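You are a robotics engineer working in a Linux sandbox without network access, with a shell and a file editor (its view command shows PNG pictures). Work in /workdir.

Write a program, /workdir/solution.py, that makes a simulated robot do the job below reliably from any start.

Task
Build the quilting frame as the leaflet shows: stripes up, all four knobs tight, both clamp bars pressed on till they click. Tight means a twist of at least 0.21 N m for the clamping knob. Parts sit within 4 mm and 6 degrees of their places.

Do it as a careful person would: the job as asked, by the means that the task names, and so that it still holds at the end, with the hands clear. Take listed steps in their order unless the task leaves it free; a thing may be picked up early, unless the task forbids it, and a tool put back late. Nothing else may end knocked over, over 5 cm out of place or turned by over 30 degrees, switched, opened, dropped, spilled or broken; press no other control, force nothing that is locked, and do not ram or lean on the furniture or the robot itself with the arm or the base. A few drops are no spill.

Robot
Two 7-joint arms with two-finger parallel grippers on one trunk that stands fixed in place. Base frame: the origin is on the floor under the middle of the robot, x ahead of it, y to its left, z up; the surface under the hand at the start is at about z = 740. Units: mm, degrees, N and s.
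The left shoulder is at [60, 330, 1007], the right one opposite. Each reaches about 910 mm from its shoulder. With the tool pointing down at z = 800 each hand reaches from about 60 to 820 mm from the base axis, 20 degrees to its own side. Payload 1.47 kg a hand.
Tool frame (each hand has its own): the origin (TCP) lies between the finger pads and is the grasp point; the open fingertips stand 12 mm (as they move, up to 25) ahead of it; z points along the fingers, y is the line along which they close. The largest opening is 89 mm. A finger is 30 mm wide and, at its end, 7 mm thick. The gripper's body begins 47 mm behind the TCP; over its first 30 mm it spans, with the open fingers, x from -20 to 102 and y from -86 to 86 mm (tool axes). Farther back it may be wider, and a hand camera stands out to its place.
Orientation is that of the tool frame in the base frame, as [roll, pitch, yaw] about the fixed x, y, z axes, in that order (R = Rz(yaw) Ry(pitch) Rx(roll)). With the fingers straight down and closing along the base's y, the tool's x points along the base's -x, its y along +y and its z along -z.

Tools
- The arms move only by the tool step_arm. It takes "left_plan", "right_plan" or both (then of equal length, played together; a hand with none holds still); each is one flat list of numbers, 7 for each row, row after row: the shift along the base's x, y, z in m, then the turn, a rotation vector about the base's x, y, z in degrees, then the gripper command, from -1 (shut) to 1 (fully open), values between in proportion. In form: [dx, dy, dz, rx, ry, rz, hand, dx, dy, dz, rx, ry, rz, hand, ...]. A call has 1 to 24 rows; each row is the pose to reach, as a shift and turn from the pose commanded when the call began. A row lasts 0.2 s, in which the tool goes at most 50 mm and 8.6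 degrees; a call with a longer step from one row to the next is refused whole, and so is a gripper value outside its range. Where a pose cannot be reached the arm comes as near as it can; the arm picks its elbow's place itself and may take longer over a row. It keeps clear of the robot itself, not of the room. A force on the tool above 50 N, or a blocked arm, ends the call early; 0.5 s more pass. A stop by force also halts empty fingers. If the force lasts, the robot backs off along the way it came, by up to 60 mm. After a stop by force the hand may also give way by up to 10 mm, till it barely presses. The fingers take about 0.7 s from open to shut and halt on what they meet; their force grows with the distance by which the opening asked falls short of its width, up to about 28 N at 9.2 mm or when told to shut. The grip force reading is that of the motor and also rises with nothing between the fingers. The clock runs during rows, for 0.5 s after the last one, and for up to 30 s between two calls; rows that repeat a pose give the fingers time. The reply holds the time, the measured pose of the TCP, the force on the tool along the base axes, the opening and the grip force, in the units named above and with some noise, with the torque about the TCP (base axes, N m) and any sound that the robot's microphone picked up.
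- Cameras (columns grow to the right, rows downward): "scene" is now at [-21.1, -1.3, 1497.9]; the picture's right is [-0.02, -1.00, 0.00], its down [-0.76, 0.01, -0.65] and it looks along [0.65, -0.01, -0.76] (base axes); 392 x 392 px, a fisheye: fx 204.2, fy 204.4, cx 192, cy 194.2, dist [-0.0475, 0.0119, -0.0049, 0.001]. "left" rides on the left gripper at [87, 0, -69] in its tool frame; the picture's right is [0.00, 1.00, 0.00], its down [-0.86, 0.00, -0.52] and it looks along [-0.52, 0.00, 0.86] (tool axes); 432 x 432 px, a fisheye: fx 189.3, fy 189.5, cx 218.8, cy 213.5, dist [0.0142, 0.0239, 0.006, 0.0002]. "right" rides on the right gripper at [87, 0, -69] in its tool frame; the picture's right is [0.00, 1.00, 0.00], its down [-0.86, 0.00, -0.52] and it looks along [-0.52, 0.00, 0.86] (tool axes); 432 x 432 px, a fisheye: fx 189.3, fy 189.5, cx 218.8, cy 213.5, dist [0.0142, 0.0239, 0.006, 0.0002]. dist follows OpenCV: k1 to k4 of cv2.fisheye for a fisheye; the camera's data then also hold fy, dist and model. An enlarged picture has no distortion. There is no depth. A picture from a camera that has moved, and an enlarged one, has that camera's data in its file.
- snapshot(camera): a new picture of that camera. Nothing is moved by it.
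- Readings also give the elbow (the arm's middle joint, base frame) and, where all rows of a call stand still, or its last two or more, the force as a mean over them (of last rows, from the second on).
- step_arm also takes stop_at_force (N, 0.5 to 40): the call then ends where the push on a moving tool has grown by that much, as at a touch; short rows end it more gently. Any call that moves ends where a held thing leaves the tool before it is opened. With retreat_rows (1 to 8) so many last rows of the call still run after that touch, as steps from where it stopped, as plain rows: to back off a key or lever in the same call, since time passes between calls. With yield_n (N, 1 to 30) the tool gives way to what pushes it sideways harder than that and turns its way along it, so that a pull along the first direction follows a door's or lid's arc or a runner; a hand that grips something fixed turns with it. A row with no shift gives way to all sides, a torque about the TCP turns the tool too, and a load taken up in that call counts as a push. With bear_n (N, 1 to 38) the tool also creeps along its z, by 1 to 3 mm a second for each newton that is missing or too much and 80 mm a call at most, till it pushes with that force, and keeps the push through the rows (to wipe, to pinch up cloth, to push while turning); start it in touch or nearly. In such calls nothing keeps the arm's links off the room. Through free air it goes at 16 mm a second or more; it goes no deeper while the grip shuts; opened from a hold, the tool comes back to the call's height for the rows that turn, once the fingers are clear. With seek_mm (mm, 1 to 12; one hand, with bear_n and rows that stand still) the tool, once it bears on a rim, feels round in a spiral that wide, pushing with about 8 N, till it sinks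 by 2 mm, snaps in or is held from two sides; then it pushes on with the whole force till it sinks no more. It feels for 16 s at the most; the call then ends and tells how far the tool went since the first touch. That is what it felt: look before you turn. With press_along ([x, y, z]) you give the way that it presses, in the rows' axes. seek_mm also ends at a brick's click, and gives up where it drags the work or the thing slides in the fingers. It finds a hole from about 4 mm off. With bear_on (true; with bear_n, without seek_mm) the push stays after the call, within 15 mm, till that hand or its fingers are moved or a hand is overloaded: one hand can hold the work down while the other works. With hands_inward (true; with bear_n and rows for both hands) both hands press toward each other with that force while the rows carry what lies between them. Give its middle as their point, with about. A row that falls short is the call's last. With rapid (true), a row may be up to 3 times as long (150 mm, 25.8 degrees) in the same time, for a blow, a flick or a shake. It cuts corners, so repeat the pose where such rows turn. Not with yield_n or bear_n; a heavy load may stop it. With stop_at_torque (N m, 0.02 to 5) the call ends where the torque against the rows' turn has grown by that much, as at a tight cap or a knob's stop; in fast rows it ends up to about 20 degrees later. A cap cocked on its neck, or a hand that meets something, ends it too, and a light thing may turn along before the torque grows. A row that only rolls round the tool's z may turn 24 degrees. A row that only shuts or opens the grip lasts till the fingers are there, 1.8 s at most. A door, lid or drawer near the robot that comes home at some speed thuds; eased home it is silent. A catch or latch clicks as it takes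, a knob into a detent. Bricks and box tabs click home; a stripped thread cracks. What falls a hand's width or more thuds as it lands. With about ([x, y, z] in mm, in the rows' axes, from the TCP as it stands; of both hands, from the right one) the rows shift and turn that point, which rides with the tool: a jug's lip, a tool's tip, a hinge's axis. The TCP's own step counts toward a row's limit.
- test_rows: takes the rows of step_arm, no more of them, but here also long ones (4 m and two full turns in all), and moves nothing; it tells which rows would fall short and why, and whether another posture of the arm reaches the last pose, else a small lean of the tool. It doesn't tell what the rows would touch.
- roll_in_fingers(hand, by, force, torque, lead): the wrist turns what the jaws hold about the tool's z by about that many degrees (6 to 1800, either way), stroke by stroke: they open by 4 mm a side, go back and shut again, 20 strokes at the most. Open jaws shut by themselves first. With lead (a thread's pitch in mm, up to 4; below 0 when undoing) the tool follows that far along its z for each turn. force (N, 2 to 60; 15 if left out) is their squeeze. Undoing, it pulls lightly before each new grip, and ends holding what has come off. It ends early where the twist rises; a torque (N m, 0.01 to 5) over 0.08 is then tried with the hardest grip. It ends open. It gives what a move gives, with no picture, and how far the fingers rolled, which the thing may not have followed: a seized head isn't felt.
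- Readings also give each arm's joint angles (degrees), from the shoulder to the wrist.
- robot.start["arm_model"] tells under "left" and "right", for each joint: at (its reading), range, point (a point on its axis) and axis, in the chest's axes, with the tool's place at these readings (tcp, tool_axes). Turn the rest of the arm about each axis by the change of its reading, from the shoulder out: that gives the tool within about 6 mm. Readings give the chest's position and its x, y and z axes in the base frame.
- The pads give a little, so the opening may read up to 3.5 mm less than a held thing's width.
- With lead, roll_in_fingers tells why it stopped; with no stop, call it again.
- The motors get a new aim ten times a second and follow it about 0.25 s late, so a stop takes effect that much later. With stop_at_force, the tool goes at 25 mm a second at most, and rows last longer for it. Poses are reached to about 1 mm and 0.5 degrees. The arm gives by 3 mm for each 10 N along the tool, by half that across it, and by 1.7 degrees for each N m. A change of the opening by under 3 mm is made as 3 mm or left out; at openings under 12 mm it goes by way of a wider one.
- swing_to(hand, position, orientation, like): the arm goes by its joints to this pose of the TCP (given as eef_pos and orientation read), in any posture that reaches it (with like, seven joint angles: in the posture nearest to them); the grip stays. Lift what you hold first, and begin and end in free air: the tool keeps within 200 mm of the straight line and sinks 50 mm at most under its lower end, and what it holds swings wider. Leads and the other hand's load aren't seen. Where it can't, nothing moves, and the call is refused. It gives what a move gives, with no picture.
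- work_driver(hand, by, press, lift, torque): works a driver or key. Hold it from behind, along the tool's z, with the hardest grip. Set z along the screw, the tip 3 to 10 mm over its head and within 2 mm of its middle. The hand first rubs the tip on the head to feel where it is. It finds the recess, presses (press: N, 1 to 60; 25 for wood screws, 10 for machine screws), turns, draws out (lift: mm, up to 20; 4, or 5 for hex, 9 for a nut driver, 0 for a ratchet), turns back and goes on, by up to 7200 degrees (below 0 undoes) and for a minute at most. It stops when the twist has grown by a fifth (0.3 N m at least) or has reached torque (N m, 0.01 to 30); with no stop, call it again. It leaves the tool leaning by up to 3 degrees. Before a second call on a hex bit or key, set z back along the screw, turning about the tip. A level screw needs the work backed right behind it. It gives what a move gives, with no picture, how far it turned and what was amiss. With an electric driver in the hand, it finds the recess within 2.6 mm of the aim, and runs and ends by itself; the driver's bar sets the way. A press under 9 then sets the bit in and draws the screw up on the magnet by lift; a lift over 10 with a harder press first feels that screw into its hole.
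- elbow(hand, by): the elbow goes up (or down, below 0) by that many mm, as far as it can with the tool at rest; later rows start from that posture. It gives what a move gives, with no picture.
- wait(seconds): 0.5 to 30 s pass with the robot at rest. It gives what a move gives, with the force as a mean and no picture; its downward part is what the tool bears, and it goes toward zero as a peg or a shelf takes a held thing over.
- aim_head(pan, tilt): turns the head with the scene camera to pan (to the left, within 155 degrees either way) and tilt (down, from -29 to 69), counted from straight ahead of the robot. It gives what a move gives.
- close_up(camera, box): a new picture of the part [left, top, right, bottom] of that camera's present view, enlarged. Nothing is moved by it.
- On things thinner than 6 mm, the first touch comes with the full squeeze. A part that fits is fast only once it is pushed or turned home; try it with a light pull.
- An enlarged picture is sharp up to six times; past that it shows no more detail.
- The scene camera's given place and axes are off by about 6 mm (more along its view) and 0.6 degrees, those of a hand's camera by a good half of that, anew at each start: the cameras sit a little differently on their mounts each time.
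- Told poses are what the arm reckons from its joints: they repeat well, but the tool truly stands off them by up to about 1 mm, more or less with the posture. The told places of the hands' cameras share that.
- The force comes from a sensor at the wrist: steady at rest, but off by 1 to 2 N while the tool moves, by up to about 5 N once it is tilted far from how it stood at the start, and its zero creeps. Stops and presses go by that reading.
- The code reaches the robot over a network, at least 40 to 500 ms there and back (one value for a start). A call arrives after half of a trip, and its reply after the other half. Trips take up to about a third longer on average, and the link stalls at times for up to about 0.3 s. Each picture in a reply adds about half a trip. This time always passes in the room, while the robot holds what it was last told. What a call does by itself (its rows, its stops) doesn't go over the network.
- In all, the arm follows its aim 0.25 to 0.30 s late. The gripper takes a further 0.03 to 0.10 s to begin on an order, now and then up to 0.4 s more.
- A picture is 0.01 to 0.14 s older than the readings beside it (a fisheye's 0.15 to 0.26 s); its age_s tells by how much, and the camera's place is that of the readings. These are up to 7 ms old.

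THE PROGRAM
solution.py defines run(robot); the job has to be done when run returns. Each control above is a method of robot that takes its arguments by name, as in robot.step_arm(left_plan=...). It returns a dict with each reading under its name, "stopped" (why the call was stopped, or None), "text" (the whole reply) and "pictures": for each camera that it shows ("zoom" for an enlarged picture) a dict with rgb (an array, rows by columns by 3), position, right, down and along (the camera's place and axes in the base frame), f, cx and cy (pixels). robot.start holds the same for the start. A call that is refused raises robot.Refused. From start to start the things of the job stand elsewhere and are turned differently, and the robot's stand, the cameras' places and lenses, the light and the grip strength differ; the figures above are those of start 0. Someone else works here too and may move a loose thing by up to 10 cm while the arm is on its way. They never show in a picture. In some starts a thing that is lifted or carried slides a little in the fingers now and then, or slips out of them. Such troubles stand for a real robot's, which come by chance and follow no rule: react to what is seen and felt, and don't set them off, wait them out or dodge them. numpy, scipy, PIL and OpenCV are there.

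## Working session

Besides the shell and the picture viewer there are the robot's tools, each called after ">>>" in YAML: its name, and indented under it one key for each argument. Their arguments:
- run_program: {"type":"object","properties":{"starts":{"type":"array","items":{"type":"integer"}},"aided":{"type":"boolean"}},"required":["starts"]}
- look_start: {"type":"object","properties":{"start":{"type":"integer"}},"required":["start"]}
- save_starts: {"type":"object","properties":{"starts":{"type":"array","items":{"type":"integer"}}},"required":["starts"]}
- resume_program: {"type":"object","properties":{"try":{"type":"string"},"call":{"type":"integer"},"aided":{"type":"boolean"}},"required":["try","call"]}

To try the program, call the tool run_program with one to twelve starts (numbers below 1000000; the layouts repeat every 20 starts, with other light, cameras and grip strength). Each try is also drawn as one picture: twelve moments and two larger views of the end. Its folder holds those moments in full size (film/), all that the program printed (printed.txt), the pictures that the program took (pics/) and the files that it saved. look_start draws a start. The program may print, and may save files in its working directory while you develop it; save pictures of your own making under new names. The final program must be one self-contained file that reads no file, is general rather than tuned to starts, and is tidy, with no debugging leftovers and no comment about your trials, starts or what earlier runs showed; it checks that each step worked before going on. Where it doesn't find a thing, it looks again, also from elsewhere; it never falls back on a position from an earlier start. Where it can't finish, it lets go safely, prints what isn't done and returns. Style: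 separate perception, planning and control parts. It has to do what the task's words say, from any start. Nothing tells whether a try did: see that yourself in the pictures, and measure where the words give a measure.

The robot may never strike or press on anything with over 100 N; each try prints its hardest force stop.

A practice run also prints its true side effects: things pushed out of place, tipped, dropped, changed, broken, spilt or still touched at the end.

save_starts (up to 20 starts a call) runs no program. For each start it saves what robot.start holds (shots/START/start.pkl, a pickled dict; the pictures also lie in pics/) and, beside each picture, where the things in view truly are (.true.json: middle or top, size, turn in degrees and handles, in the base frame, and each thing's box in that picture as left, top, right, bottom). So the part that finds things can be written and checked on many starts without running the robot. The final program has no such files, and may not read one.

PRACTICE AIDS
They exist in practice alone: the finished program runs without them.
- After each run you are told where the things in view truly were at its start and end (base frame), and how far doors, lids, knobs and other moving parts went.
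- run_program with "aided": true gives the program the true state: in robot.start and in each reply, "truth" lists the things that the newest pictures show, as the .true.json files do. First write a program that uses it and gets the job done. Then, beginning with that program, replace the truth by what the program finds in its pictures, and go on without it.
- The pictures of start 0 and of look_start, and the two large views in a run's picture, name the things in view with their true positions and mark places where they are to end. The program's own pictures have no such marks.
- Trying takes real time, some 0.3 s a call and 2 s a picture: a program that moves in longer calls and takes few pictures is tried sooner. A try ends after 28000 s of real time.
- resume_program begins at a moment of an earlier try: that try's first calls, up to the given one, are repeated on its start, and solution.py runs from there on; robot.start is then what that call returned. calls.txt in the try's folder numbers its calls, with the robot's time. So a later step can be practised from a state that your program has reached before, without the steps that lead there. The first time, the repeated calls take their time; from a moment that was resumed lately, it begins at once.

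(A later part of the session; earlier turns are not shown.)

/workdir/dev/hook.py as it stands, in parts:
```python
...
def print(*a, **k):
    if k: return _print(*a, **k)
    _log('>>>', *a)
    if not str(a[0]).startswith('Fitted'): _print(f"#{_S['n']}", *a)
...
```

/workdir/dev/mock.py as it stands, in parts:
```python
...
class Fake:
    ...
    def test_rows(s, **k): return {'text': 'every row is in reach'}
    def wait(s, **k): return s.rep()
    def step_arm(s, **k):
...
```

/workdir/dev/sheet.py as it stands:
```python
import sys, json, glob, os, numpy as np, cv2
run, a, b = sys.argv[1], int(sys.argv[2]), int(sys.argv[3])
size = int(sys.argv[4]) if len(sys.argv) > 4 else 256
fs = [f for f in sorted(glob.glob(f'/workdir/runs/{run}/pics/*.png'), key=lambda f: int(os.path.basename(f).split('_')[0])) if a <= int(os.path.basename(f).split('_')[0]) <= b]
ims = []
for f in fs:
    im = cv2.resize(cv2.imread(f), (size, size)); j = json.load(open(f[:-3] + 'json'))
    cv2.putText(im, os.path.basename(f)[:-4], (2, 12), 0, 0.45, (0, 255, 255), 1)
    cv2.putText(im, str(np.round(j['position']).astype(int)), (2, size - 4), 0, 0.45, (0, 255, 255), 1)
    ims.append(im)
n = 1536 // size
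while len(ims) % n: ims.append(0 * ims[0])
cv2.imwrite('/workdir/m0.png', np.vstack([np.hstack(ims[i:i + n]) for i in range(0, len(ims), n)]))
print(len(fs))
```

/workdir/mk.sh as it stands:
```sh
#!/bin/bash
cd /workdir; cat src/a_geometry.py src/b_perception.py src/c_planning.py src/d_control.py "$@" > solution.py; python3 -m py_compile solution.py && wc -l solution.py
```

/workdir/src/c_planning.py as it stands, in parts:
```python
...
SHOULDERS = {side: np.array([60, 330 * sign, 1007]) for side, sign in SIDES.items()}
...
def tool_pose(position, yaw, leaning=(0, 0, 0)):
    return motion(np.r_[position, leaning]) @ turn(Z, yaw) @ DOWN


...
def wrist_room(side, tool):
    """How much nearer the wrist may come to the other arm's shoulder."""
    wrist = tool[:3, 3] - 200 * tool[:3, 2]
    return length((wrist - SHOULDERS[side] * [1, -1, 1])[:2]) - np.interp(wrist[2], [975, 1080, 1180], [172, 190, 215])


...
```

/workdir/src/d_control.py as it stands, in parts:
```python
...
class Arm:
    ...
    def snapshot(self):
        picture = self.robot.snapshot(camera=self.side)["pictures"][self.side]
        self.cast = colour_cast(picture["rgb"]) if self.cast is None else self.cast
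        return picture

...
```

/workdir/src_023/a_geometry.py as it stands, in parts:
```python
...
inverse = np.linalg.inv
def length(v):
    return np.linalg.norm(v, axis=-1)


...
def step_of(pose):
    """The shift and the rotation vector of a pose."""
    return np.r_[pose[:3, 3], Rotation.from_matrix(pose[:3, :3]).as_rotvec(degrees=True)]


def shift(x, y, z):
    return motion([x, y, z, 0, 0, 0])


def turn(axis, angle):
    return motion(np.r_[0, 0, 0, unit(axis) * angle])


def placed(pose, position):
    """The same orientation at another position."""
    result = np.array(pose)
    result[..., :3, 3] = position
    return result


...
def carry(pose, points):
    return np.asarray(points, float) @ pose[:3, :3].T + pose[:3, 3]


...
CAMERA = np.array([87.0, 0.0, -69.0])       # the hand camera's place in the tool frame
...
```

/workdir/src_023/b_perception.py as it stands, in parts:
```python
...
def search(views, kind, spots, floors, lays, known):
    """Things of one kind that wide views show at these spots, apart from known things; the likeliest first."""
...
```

View /workdir/m0.png

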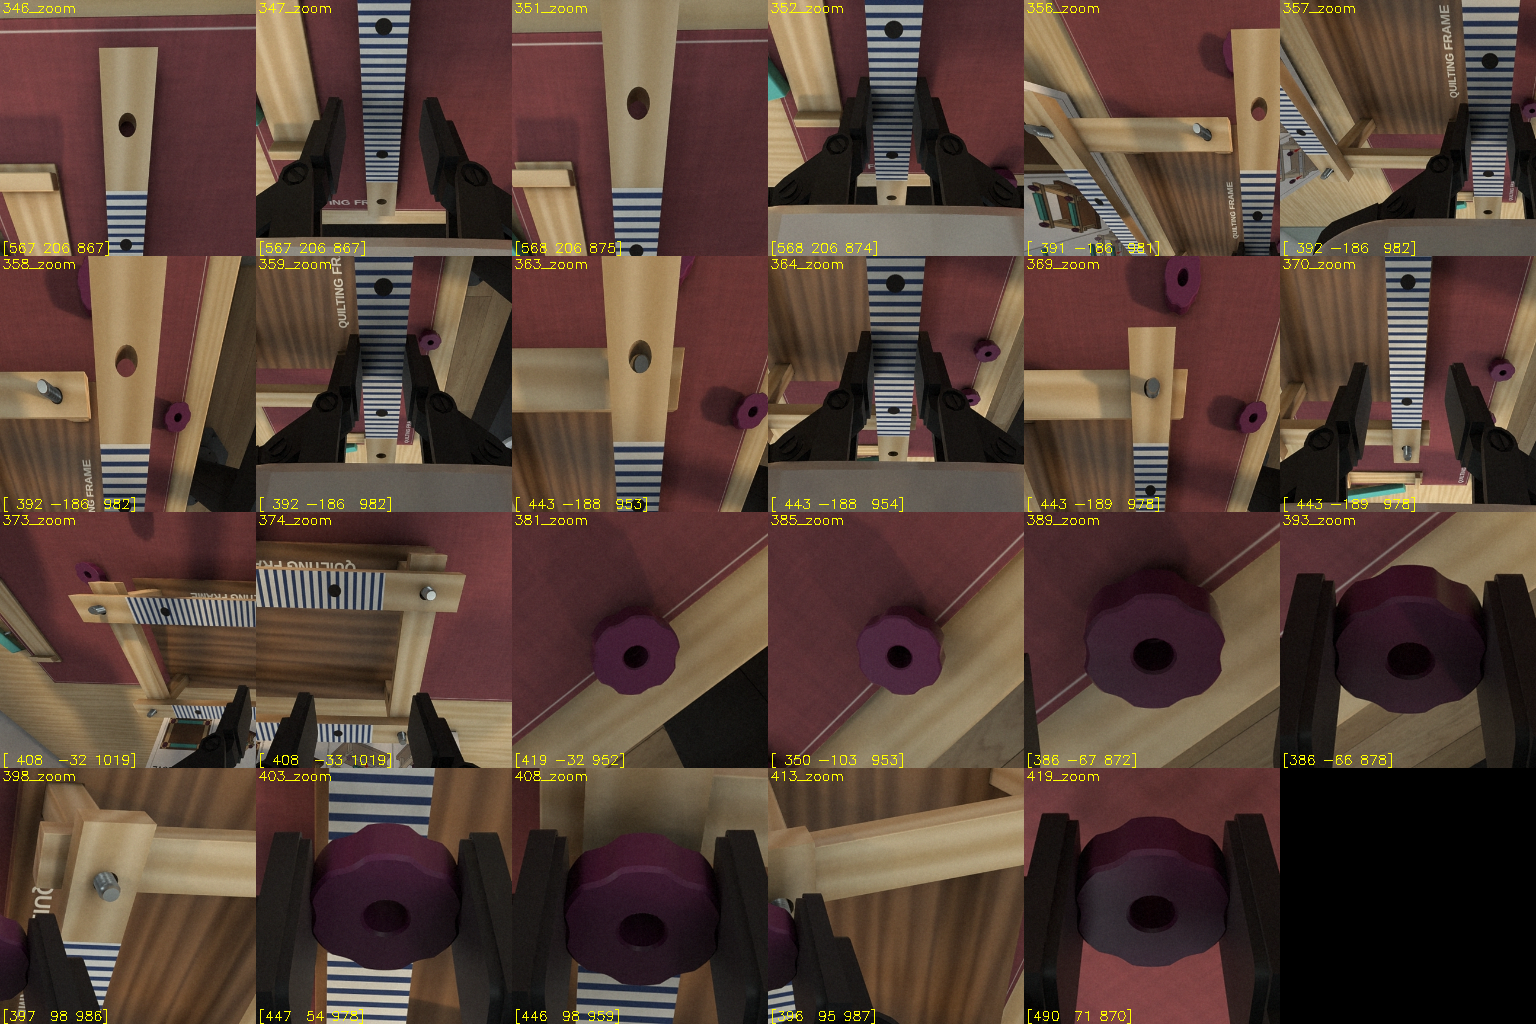

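```bash
cd /workdir; cat > solution.py <<'E'
import numpy as np
def show(tag, r):
    T = r.get('truth') or []
    near = [(t['name'], np.round(t['centre'], 1).tolist(), t.get('tilt')) for t in T if np.hypot(t['centre'][0] - 448, t['centre'][1] - 14) < 25]
    print(tag, r['left_eef_pos'], 'F', r['left_ft_force'], 'T', r['left_wrist_torque'], 'op', r['left_opening'], 'j7', r['left_joint angles'][-1], near)
def run(robot):
    r = robot.wait(seconds=1); show('rest', r)
    for k in range(8):
        robot.step_arm(left_plan=[0, 0, 0.002, 0, 0, 0, -1] * 3)
        r = robot.wait(seconds=1)
        r['truth'] = robot.snapshot(camera='scene').get('truth', []) + robot.snapshot(camera='left').get('truth', [])
        show(f'up {2 * k + 2}', r)
E
python3 dev/sheet.py 027_start201 500 700; ls runs/027_start201/pics | tail -30 | tr '\n' ' '; tail -150 runs/027_start201/calls.txt | tr '\n' ';'
```

```text
395_zoom.json 395_zoom.png 396_zoom.json 396_zoom.png 399_zoom.json 399_zoom.png 400_zoom.json 400_zoom.png 408_zoom.json 408_zoom.png 412_zoom.json 412_zoom.png 416_zoom.json 416_zoom.png 420_zoom.json 420_zoom.png 425_zoom.json 425_zoom.png 431_zoom.json 431_zoom.png 435_zoom.json 435_zoom.png 479_zoom.json 479_zoom.png 487_zoom.json 487_zoom.png 490_zoom.json 490_zoom.png 493_zoom.json 493_zoom.png 403 619.2 s step_arm;404 622.8 s step_arm;405 624.5 s step_arm;406 628.6 s step_arm;407 629.8 s step_arm;408 631.2 s step_arm;409 634.8 s step_arm;410 635.9 s step_arm;411 640.1 s step_arm;412 641.3 s step_arm;413 642.7 s step_arm;414 646.3 s step_arm;415 647.5 s step_arm;416 651.5 s step_arm;417 652.7 s step_arm;418 654.1 s step_arm;419 657.6 s step_arm;420 659.1 s step_arm;421 663.0 s step_arm;422 664.2 s step_arm;423 665.7 s step_arm;424 669.2 s step_arm;425 671.0 s step_arm;426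 675.0 s step_arm;427 676.1 s step_arm;428 677.5 s step_arm;429 681.3 s step_arm;430 683.0 s step_arm;431 684.8 s step_arm;432 685.8 s step_arm;433 686.9 s step_arm;434 688.1 s step_arm;435 689.6 s step_arm;436 689.9 s close_up;437 690.7 s test_rows;438 694.7 s step_arm;439 696.2 s swing_to;440 696.7 s test_rows;441 696.9 s test_rows;442 702.5 s step_arm;443 702.8 s close_up;444 703.2 s test_rows;445 705.3 s step_arm;446 705.5 s close_up;447 705.9 s test_rows;448 707.7 s step_arm;449 708.0 s close_up;450 710.2 s test_rows;451 710.5 s test_rows;452 710.7 s test_rows;453 711.0 s test_rows;454 711.2 s test_rows;455 711.5 s test_rows;456 712.5 s step_arm;457 713.5 s step_arm;458 713.8 s test_rows;459 714.0 s test_rows;460 714.3 s test_rows;461 714.7 s test_rows;462 715.1 s test_rows;463 715.3 s test_rows;464 716.3 s step_arm;465 717.3 s step_arm;466 717.6 s test_rows;467 717.9 s test_rows;468 718.1 s test_rows;469 718.4 s test_rows;470 718.7 s test_rows;471 718.9 s test_rows;472 719.9 s step_arm;473 720.9 s step_arm;474 721.2 s test_rows;475 721.4 s test_rows;476 721.7 s test_rows;477 722.0 s test_rows;478 722.3 s test_rows;479 722.6 s test_rows;480 723.7 s step_arm;481 724.6 s step_arm;482 725.0 s test_rows;483 725.2 s test_rows;484 725.5 s test_rows;485 725.7 s test_rows;486 726.0 s test_rows;487 726.3 s test_rows;488 727.3 s step_arm;489 728.2 s step_arm;490 728.5 s test_rows;491 728.8 s test_rows;492 729.0 s test_rows;493 729.3 s test_rows;494 729.5 s test_rows;495 729.8 s test_rows;496 730.8 s step_arm;497 731.8 s step_arm;498 732.0 s test_rows;499 732.3 s test_rows;500 732.5 s test_rows;501 732.9 s test_rows;502 733.1 s test_rows;503 733.4 s test_rows;504 734.4 s step_arm;505 735.4 s step_arm;506 735.6 s test_rows;507 735.9 s test_rows;508 736.3 s test_rows;509 736.6 s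 test_rows;510 736.9 s test_rows;511 737.1 s test_rows;512 738.1 s step_arm;513 739.1 s step_arm;514 739.4 s test_rows;515 739.6 s test_rows;516 739.9 s test_rows;517 740.1 s test_rows;518 740.4 s test_rows;519 740.7 s test_rows;520 741.7 s step_arm;521 742.6 s step_arm;522 742.9 s test_rows;523 743.2 s test_rows;524 743.4 s test_rows;525 743.7 s test_rows;526 744.0 s test_rows;527 744.2 s test_rows;528 745.2 s step_arm;529 746.2 s step_arm;530 746.5 s test_rows;531 746.8 s test_rows;532 747.0 s test_rows;533 747.2 s test_rows;534 747.5 s test_rows;535 747.8 s test_rows;536 748.8 s step_arm;537 749.8 s step_arm;538 750.1 s test_rows;539 750.4 s test_rows;540 750.6 s test_rows;541 750.9 s test_rows;542 751.1 s test_rows;543 751.4 s test_rows;544 752.4 s step_arm;545 753.4 s step_arm;546 754.4 s step_arm;547 754.7 s test_rows;548 755.0 s test_rows;549 755.2 s test_rows;550 755.5 s test_rows;551 755.8 s test_rows;552 756.7 s step_arm;Traceback (most recent call last):
  File "/workdir/dev/sheet.py", line 13, in <module>
    cv2.imwrite('/workdir/m0.png', np.vstack([np.hstack(ims[i:i + n]) for i in range(0, len(ims), n)]))
                                   ~~~~~~~~~^^^^^^^^^^^^^^^^^^^^^^^^^^^^^^^^^^^^^^^^^^^^^^^^^^^^^^^^^^
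    return _nx.concatenate(arrs, 0, dtype=dtype, casting=casting)
           ~~~~~~~~~~~~~~~^^^^^^^^^^^^^^^^^^^^^^^^^^^^^^^^^^^^^^^
ValueError: need at least one array to concatenate
```

>>> resume_program:
  try: "027_start209"
  call: 370
  aided: true

```text
start 209: the program ran to its end; ended at 568 s after 33 calls; force stops 0; side effects: frame knob0 is still touched; picture: runs/028_start209/film.png
truly, at the start (base frame, mm): frame base middle [516.0, -103.0, 759.0], turned -92.0 degrees; frame leg middle [581.0, 85.0, 802.0], turned -92.0 degrees; frame leg middle [571.0, -294.0, 802.0], turned -92.0 degrees; frame leg middle [506.0, 87.0, 802.0], turned -92.0 degrees; frame leg middle [496.0, -292.0, 802.0], turned -92.0 degrees; short rail middle [518.0, 147.0, 754.0], turned -2.0 degrees; striped long rail middle [480.0, 208.0, 754.0], turned -2.0 degrees; short rail middle [504.0, -353.0, 754.0], turned -2.0 degrees; striped long rail middle [463.0, -412.0, 754.0], turned -2.0 degrees; clamping knob middle [325.0, -6.0, 756.0], turned 43.0 degrees; clamping knob middle [330.0, 90.0, 756.0], turned -14.0 degrees; clamping knob middle [414.0, -304.0, 756.0], turned 133.0 degrees; clamping knob middle [324.0, -207.0, 756.0], turned 31.0 degrees; clamp bar middle [537.0, 327.0, 750.0], turned 16.0 degrees; clamp bar middle [459.0, -543.0, 748.0], turned -164.0 degrees; bar rest middle [502.0, 273.0, 755.0], turned -92.0 degrees
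truly, at the end (base frame, mm): frame base middle [517.0, -103.0, 759.0], turned -92.0 degrees; frame leg middle [592.0, 10.0, 809.0], turned -92.0 degrees; frame leg middle [585.0, -220.0, 808.0], turned -91.0 degrees; frame leg middle [450.0, 14.0, 826.0], turned -92.0 degrees; frame leg middle [442.0, -216.0, 808.0], turned -92.0 degrees; short rail middle [521.0, 12.0, 845.0], turned -2.0 degrees; striped long rail middle [446.0, -102.0, 858.0], turned -92.0 degrees; short rail middle [513.0, -218.0, 835.0], turned -2.0 degrees; striped long rail middle [590.0, -105.0, 848.0], turned 88.0 degrees; clamping knob middle [450.0, 13.0, 886.0], turned -178.0 degrees; clamping knob middle [330.0, 90.0, 756.0], turned -14.0 degrees; clamping knob middle [414.0, -304.0, 756.0], turned 133.0 degrees; clamping knob middle [324.0, -207.0, 756.0], turned 31.0 degrees; clamp bar middle [537.0, 327.0, 750.0], turned 16.0 degrees; clamp bar middle [459.0, -543.0, 748.0], turned -164.0 degrees; red project board middle [471.0, -102.0, 744.0], turned -92.0 degrees
rest [448.7, 12.1, 888.7] F [-0.7, -0.2, -1.0] T [0.0, 0.03, 0.03] op 30.0 j7 135.3 [('frame leg', [448.0, 14.0, 810.0], 1), ('clamping knob', [449.0, 14.0, 870.0], 1)]
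up 2 [449.0, 12.2, 891.1] F [-1.0, -0.2, -1.1] T [0.02, 0.06, 0.03] op 30.0 j7 135.2 [('frame leg', [449.0, 14.0, 812.0], 1), ('clamping knob', [449.0, 13.0, 872.0], 1), ('frame leg', [449.0, 14.0, 812.0], 1), ('clamping knob', [449.0, 13.0, 872.0], 1)]
up 4 [448.9, 12.1, 892.6] F [-0.8, -0.2, -1.0] T [0.01, 0.0, 0.03] op 30.0 j7 135.2 [('frame leg', [448.0, 14.0, 813.0], 1), ('clamping knob', [449.0, 13.0, 874.0], 1), ('frame leg', [448.0, 14.0, 813.0], 1), ('clamping knob', [449.0, 13.0, 874.0], 1)]
up 6 [448.9, 12.0, 895.2] F [-1.0, -0.2, -1.1] T [0.01, 0.05, 0.03] op 30.0 j7 135.1 [('frame leg', [449.0, 14.0, 816.0], 1), ('clamping knob', [449.0, 13.0, 876.0], 1), ('frame leg', [449.0, 14.0, 816.0], 1), ('clamping knob', [449.0, 13.0, 876.0], 1)]
up 8 [448.9, 12.2, 896.7] F [-0.8, 0.0, -1.0] T [-0.02, 0.01, 0.03] op 30.0 j7 135.1 [('frame leg', [449.0, 14.0, 817.0], 1), ('clamping knob', [449.0, 13.0, 878.0], 1), ('frame leg', [449.0, 14.0, 817.0], 1), ('clamping knob', [449.0, 13.0, 878.0], 1)]
up 10 [448.9, 12.1, 898.8] F [-0.5, -0.1, -1.1] T [-0.01, -0.01, 0.03] op 30.0 j7 135.1 [('frame leg', [448.0, 14.0, 819.0], 1), ('clamping knob', [449.0, 13.0, 880.0], 1), ('frame leg', [448.0, 14.0, 819.0], 1), ('clamping knob', [449.0, 13.0, 880.0], 1)]
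up 12 [449.0, 12.2, 901.1] F [-1.0, -0.2, -1.0] T [0.0, 0.01, 0.03] op 30.0 j7 135.0 [('frame leg', [449.0, 14.0, 822.0], 1), ('clamping knob', [449.0, 13.0, 882.0], 1), ('frame leg', [449.0, 14.0, 822.0], 1), ('clamping knob', [449.0, 13.0, 882.0], 1)]
up 14 [448.9, 12.2, 902.7] F [-0.3, -0.1, -1.2] T [-0.01, -0.02, 0.02] op 30.0 j7 135.0 [('frame leg', [449.0, 14.0, 823.0], 1), ('clamping knob', [449.0, 13.0, 884.0], 1), ('frame leg', [449.0, 14.0, 823.0], 1), ('clamping knob', [449.0, 13.0, 884.0], 1)]
up 16 [449.6, 12.2, 905.1] F [-0.5, -0.1, -1.0] T [-0.01, -0.05, 0.03] op 30.0 j7 134.9 [('frame leg', [450.0, 14.0, 826.0], 1), ('clamping knob', [450.0, 13.0, 886.0], 1), ('frame leg', [450.0, 14.0, 826.0], 1), ('clamping knob', [450.0, 13.0, 886.0], 1)]
```

View /workdir/runs/027_start201/film.png

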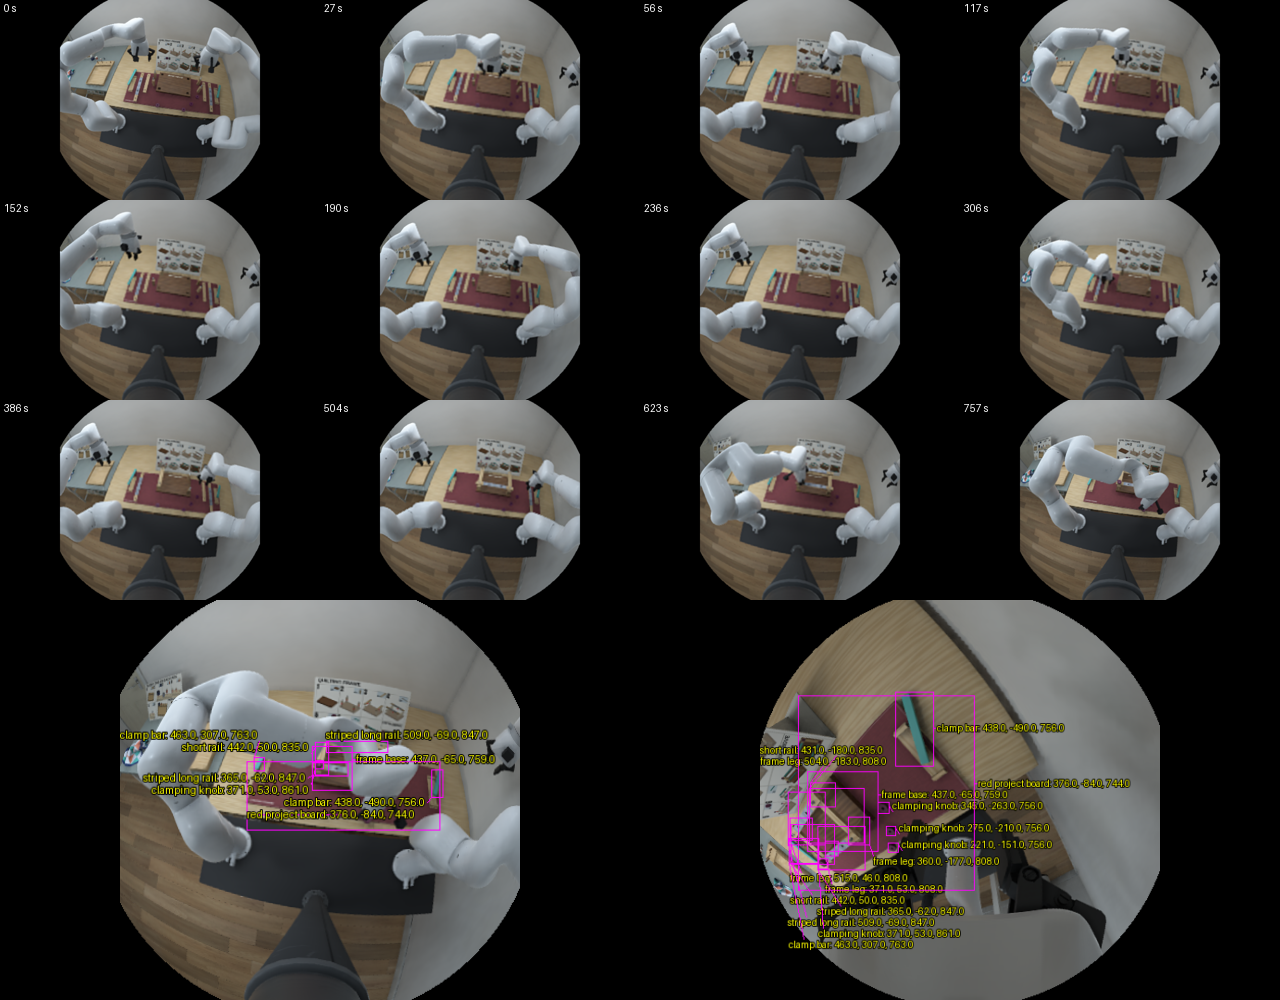

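```bash
cd /workdir; cat > dev/exp201.py <<'E'


def run(robot):
    np.set_printoptions(precision=1, suppress=True, linewidth=200)
    r = robot.wait(seconds=0.5)
    print({k: v for k, v in r.items() if k.startswith(('left_', 'right_'))})
    for name, row in (('up20', [0, 0, .02, 0, 0, 0, 0]), ('up60', [0, 0, .06, 0, 0, 0, 0]), ('up140', [0, 0, .14, 0, 0, 0, 0]), ('left50', [0, .05, 0, 0, 0, 0, 0]),
                      ('left150', [0, .15, 0, 0, 0, 0, 0]), ('ahead50', [0.05, 0, 0, 0, 0, 0, 0]), ('diag', [0.05, 0.05, 0.05, 0, 0, 0, 0]), ('home', [0.12, 0.43, 0.2, 0, 0, 0, 0]), ('down', [0, 0, -0.03, 0, 0, 0, 0])):
        print(name, robot.test_rows(left_plan=row)['text'][:300])
E
./mk.sh dev/exp201.py; for n in 487 490 493; do cat runs/027_start201/pics/${n}_zoom.json; echo; done
```

```text
2082 solution.py
{"position": [251.6, -303.3, 955.1], "right": [-0.7092, 0.705, -0.0008], "down": [0.6029, 0.6071, 0.5177], "along": [0.3654, 0.3666, -0.8556], "f": 974.9, "cx": -11.5, "cy": 375.5, "age_s": 0.216}
{"position": [216.6, -267.7, 954.5], "right": [-0.703, 0.7112, -0.001], "down": [0.6081, 0.6018, 0.5178], "along": [0.3688, 0.3634, -0.8556], "f": 1019.5, "cx": 232.3, "cy": 378.8, "age_s": 0.227}
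{"position": [145.3, -197.1, 954.4], "right": [-0.7031, 0.7111, -0.0013], "down": [0.6078, 0.6019, 0.5179], "along": [0.369, 0.3633, -0.8555], "f": 839.1, "cx": 653.0, "cy": 357.9, "age_s": 0.223}
```

>>> resume_program:
  try: "027_start201"
  call: 449

```text
start 201: the program ran to its end; ended at 711 s after 10 calls; force stops 0; side effects: none; picture: runs/029_start201/film.png
truly, at the start (base frame, mm): frame base middle [437.0, -65.0, 759.0], turned 87.0 degrees; frame leg middle [484.0, 104.0, 802.0], turned -91.0 degrees; frame leg middle [477.0, -276.0, 802.0], turned -91.0 degrees; frame leg middle [409.0, 105.0, 802.0], turned -91.0 degrees; frame leg middle [402.0, -274.0, 802.0], turned -91.0 degrees; short rail middle [420.0, 165.0, 754.0], turned -1.0 degrees; striped long rail middle [382.0, 226.0, 754.0], turned -1.0 degrees; short rail middle [411.0, -335.0, 754.0], turned -1.0 degrees; striped long rail middle [370.0, -394.0, 754.0], turned -1.0 degrees; clamping knob middle [275.0, -210.0, 756.0], turned 72.0 degrees; clamping knob middle [345.0, -263.0, 756.0], turned 126.0 degrees; clamping knob middle [231.0, 48.0, 756.0], turned 28.0 degrees; clamping knob middle [221.0, -151.0, 756.0], turned 59.0 degrees; clamp bar middle [463.0, 307.0, 763.0], turned -12.0 degrees; clamp bar middle [438.0, -490.0, 756.0], turned -24.0 degrees; bar rest middle [403.0, 291.0, 755.0], turned -91.0 degrees
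truly, at the end (base frame, mm): frame base middle [437.0, -65.0, 759.0], turned 87.0 degrees; frame leg middle [515.0, 46.0, 808.0], turned -93.0 degrees; frame leg middle [504.0, -183.0, 808.0], turned -93.0 degrees; frame leg middle [371.0, 53.0, 808.0], turned -94.0 degrees; frame leg middle [360.0, -177.0, 808.0], turned -93.0 degrees; short rail middle [442.0, 50.0, 835.0], turned -3.0 degrees; striped long rail middle [365.0, -62.0, 847.0], turned -93.0 degrees; short rail middle [431.0, -180.0, 835.0], turned -3.0 degrees; striped long rail middle [509.0, -69.0, 847.0], turned 87.0 degrees; clamping knob middle [275.0, -210.0, 756.0], turned 72.0 degrees; clamping knob middle [345.0, -263.0, 756.0], turned 126.0 degrees; clamping knob middle [371.0, 53.0, 861.0], turned 169.0 degrees; clamping knob middle [221.0, -151.0, 756.0], turned 59.0 degrees; clamp bar middle [463.0, 307.0, 763.0], turned -12.0 degrees; clamp bar middle [438.0, -490.0, 756.0], turned -24.0 degrees; red project board middle [376.0, -84.0, 744.0], turned -91.0 degrees
{'left_eef_pos': [206.9, -136.2, 884.9], 'left_orientation': [-179.9, 0.0, -135.3], 'left_ft_force': [-0.1, -0.4, 0.0], 'left_mean force': [-0.08, -0.42, -0.03], 'left_wrist_torque': [0.06, -0.03, 0.01], 'left_opening': 49.9, 'left_gripper_force': 0.1, 'left_joint angles': [41.7, 10.7, 32.0, 120.0, -7.3, 51.1, -57.4], 'left_elbow': [115.1, 243.9, 1287.0], 'right_eef_pos': [350.0, -552.4, 1079.7], 'right_orientation': [180.0, -0.2, -37.5], 'right_ft_force': [0.3, -0.1, -0.3], 'right_mean force': [0.19, -0.21, -0.34], 'right_wrist_torque': [0.01, 0.04, -0.01], 'right_opening': 49.9, 'right_gripper_force': 0.1, 'right_joint angles': [-36.2, -22.1, -1.0, 120.2, -0.4, 81.6, 0.4], 'right_elbow': [9.8, -294.0, 1298.1]}
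up20 left hand would fall short: row 1 (row 1: the arm would meet the other arm; short by 9.0 mm and 0.0 degrees; no clear posture reaches the last pose from here; it does with the tool turned by [-11.0, -11.0, 0.0] degrees about the base axes)
up60 left hand would fall short: row 1 (row 1: the arm would meet the other arm; short by 49.0 mm and 0.0 degrees; no clear posture reaches the last pose from here; it does with the tool turned by [-15.0, 0.0, 0.0] degrees about the base axes)
up140 left hand would fall short: row 1 (row 1: the arm would meet the other arm; short by 130.0 mm and 0.0 degrees; another posture of the arm reaches the last pose)
left50 every row is in reach
left150 every row is in reach
ahead50 every row is in reach
diag every row is in reach
home every row is in reach
down every row is in reach
```

```bash
cd /workdir; cat > dev/exp201.py <<'E'


def run(robot):
    import re
    np.set_printoptions(precision=0, suppress=True, linewidth=200)
    readings = dict(robot.start); readings.update(robot.wait(seconds=0.5))
    pose = shift(*readings['left_eef_pos']); pose[:3, :3] = Rotation.from_euler('xyz', readings['left_orientation'], degrees=True).as_matrix()
    sh = SHOULDERS['right']
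    def rows(path):
        return np.ravel([np.r_[(p - pose)[:3, 3] / 1000, step_of(p @ inverse(pose))[3:], 0] for p in path]).tolist()
    for direction in (20, 40, 55, 75):
        u = turn(Z, direction)[:3, 0]
        for off in (0, 45, -45, 90):
            out = []
            for z in (790, 830, 870, 910, 950, 1000):
                yaw = direction + off
                far = tool_pose(np.r_[(sh + 330 * u)[:2], z], yaw); near = tool_pose(np.r_[(sh + 130 * u)[:2], z], yaw)
                t = robot.test_rows(left_plan=rows([placed(pose, [260, -60, 885]), far, near]))['text']
                m = re.search(r'row (\d): (.*?); short by ([\d.]+) mm', t)
                if not m: out.append('ok'); continue
                d = 130 + float(m.group(3)); tool = tool_pose(np.r_[(sh + d * u)[:2], z], yaw)
                out.append(f"z{z}: r{m.group(1)} {'other' if 'other' in m.group(2) else m.group(2)[:18]} d{d:.0f} cam{length((carry(tool, CAMERA) - sh)[:2]):.0f} room{wrist_room('left', tool):.0f}")
            print(direction, off, ' | '.join(out))
E
./mk.sh dev/exp201.py
```

```text
2096 solution.py
```

>>> resume_program:
  try: "027_start201"
  call: 449

```text
start 201: the program ran to its end; ended at 732 s after 97 calls; force stops 0; side effects: none; picture: runs/030_start201/film.png
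truly, at the start (base frame, mm): frame base middle [437.0, -65.0, 759.0], turned 87.0 degrees; frame leg middle [484.0, 104.0, 802.0], turned -91.0 degrees; frame leg middle [477.0, -276.0, 802.0], turned -91.0 degrees; frame leg middle [409.0, 105.0, 802.0], turned -91.0 degrees; frame leg middle [402.0, -274.0, 802.0], turned -91.0 degrees; short rail middle [420.0, 165.0, 754.0], turned -1.0 degrees; striped long rail middle [382.0, 226.0, 754.0], turned -1.0 degrees; short rail middle [411.0, -335.0, 754.0], turned -1.0 degrees; striped long rail middle [370.0, -394.0, 754.0], turned -1.0 degrees; clamping knob middle [275.0, -210.0, 756.0], turned 72.0 degrees; clamping knob middle [345.0, -263.0, 756.0], turned 126.0 degrees; clamping knob middle [231.0, 48.0, 756.0], turned 28.0 degrees; clamping knob middle [221.0, -151.0, 756.0], turned 59.0 degrees; clamp bar middle [463.0, 307.0, 763.0], turned -12.0 degrees; clamp bar middle [438.0, -490.0, 756.0], turned -24.0 degrees; bar rest middle [403.0, 291.0, 755.0], turned -91.0 degrees
truly, at the end (base frame, mm): frame base middle [437.0, -65.0, 759.0], turned 87.0 degrees; frame leg middle [515.0, 46.0, 808.0], turned -93.0 degrees; frame leg middle [504.0, -183.0, 808.0], turned -93.0 degrees; frame leg middle [371.0, 53.0, 808.0], turned -94.0 degrees; frame leg middle [360.0, -177.0, 808.0], turned -93.0 degrees; short rail middle [442.0, 50.0, 835.0], turned -3.0 degrees; striped long rail middle [365.0, -62.0, 847.0], turned -93.0 degrees; short rail middle [431.0, -180.0, 835.0], turned -3.0 degrees; striped long rail middle [509.0, -69.0, 847.0], turned 87.0 degrees; clamping knob middle [275.0, -210.0, 756.0], turned 72.0 degrees; clamping knob middle [345.0, -263.0, 756.0], turned 126.0 degrees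; clamping knob middle [371.0, 53.0, 861.0], turned 169.0 degrees; clamping knob middle [221.0, -151.0, 756.0], turned 59.0 degrees; clamp bar middle [463.0, 307.0, 763.0], turned -12.0 degrees; clamp bar middle [438.0, -490.0, 756.0], turned -24.0 degrees; red project board middle [376.0, -84.0, 744.0], turned -91.0 degrees
oom46 | z950: r3 other d241 cam154 room33 | z1000: r3 other d224 cam137 room9
40 45 z790: r3 other d171 cam126 room-4 | z830: r3 other d178 cam132 room-3 | z870: r3 other d183 cam136 room-5 | z910: r3 other d186 cam139 room-12 | z950: r3 other d186 cam139 room-22 | z1000: r3 other d191 cam143 room-24
40 -45 z790: r3 other d171 cam126 room-4 | z830: r3 other d171 cam126 room-10 | z870: r3 other d178 cam132 room-10 | z910: r3 other d199 cam151 room1 | z950: r3 other d210 cam161 room2 | z1000: r3 other d207 cam158 room-8
40 90 z790: r3 other d171 cam192 room-4 | z830: r3 other d186 cam205 room5 | z870: r3 other d183 cam203 room-5 | z910: r3 other d191 cam210 room-6 | z950: r3 other d208 cam225 room1 | z1000: r3 other d199 cam217 room-16
55 0 z790: r3 other d177 cam90 room2 | z830: r3 other d178 cam91 room-3 | z870: r3 other d221 cam134 room33 | z910: r3 other d247 cam160 room50 | z950: r3 other d250 cam163 room42 | z1000: r3 other d241 cam154 room26
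55 45 z790: r3 other d178 cam132 room3 | z830: r3 other d178 cam132 room-3 | z870: r3 other d183 cam136 room-5 | z910: r3 other d189 cam142 room-9 | z950: r3 other d193 cam145 room-14 | z1000: r3 other d193 cam145 room-22
55 -45 z790: r3 other d177 cam131 room2 | z830: r3 other d178 cam132 room-3 | z870: r3 other d183 cam136 room-5 | z910: r3 other d186 cam139 room-12 | z950: r3 other d199 cam151 room-9 | z1000: r3 other d210 cam161 room-5
55 90 z790: r3 other d178 cam198 room3 | z830: r3 other d191 cam210 room10 | z870: r3 other d194 cam213 room6 | z910: r3 other d196 cam214 room-2 | z950: r3 other d213 cam230 room6 | z1000: r3 other d216 cam233 room1
75 0 z790: r3 other d179 cam92 room4 | z830: r3 other d179 cam92 room-2 | z870: r3 other d208 cam121 room20 | z910: r3 other d239 cam152 room41 | z950: r3 other d249 cam162 room41 | z1000: r3 other d246 cam159 room31
75 45 z790: r3 other d179 cam133 room4 | z830: r3 other d180 cam134 room-1 | z870: r3 other d184 cam137 room-4 | z910: r3 other d201 cam152 room3 | z950: r3 other d200 cam152 room-8 | z1000: r3 other d192 cam144 room-23
75 -45 z790: r3 other d179 cam133 room4 | z830: r3 other d179 cam133 room-2 | z870: r3 other d179 cam133 room-9 | z910: r3 other d188 cam141 room-10 | z950: r3 other d191 cam143 room-16 | z1000: r3 other d209 cam160 room-6
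75 90 z790: r3 other d179 cam199 room4 | z830: r3 other d181 cam201 room-0 | z870: r3 other d193 cam212 room5 | z910: r3 other d193 cam212 room-4 | z950: r3 other d204 cam222 room-3 | z1000: r3 other d216 cam233 room1
```

```bash
cd /workdir; cat runs/030_start201/printed.txt | head -6 | cut -c1-260
```

```text
20 0 z790: r3 the arm would meet d175 cam88 room0 | z830: r3 other d169 cam82 room-12 | z870: r3 other d177 cam90 room-11 | z910: r3 other d216 cam129 room19 | z950: r3 other d203 cam116 room-5 | z1000: r3 other d183 cam96 room-32
20 45 z790: r3 other d160 cam116 room-15 | z830: r3 other d164 cam120 room-17 | z870: r3 other d158 cam114 room-30 | z910: r3 other d166 cam121 room-32 | z950: r3 other d180 cam134 room-28 | z1000: r3 other d172 cam126 room-43
20 -45 z790: r3 other d155 cam112 room-20 | z830: r3 other d150 cam108 room-31 | z870: r3 other d183 cam136 room-5 | z910: r3 other d205 cam156 room7 | z950: r3 other d205 cam156 room-3 | z1000: r3 other d194 cam146 room-21
20 90 z790: r3 other d163 cam185 room-12 | z830: r3 other d157 cam179 room-24 | z870: r3 other d157 cam179 room-31 | z910: r3 other d161 cam183 room-37 | z950: r3 other d175 cam195 room-33 | z1000: r3 other d149 cam173 room-66
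40 0 z790: r3 other d172 cam85 room-3 | z830: r3 other d171 cam84 room-10 | z870: r3 other d216 cam129 room28 | z910: r3 other d244 cam157 room46 | z950: r3 other d241 cam154 room33 | z1000: r3 other d224 cam137 room9
40 45 z790: r3 other d171 cam126 room-4 | z830: r3 other d178 cam132 room-3 | z870: r3 other d183 cam136 room-5 | z910: r3 other d186 cam139 room-12 | z950: r3 other d186 cam139 room-22 | z1000: r3 other d191 cam143 room-24
```

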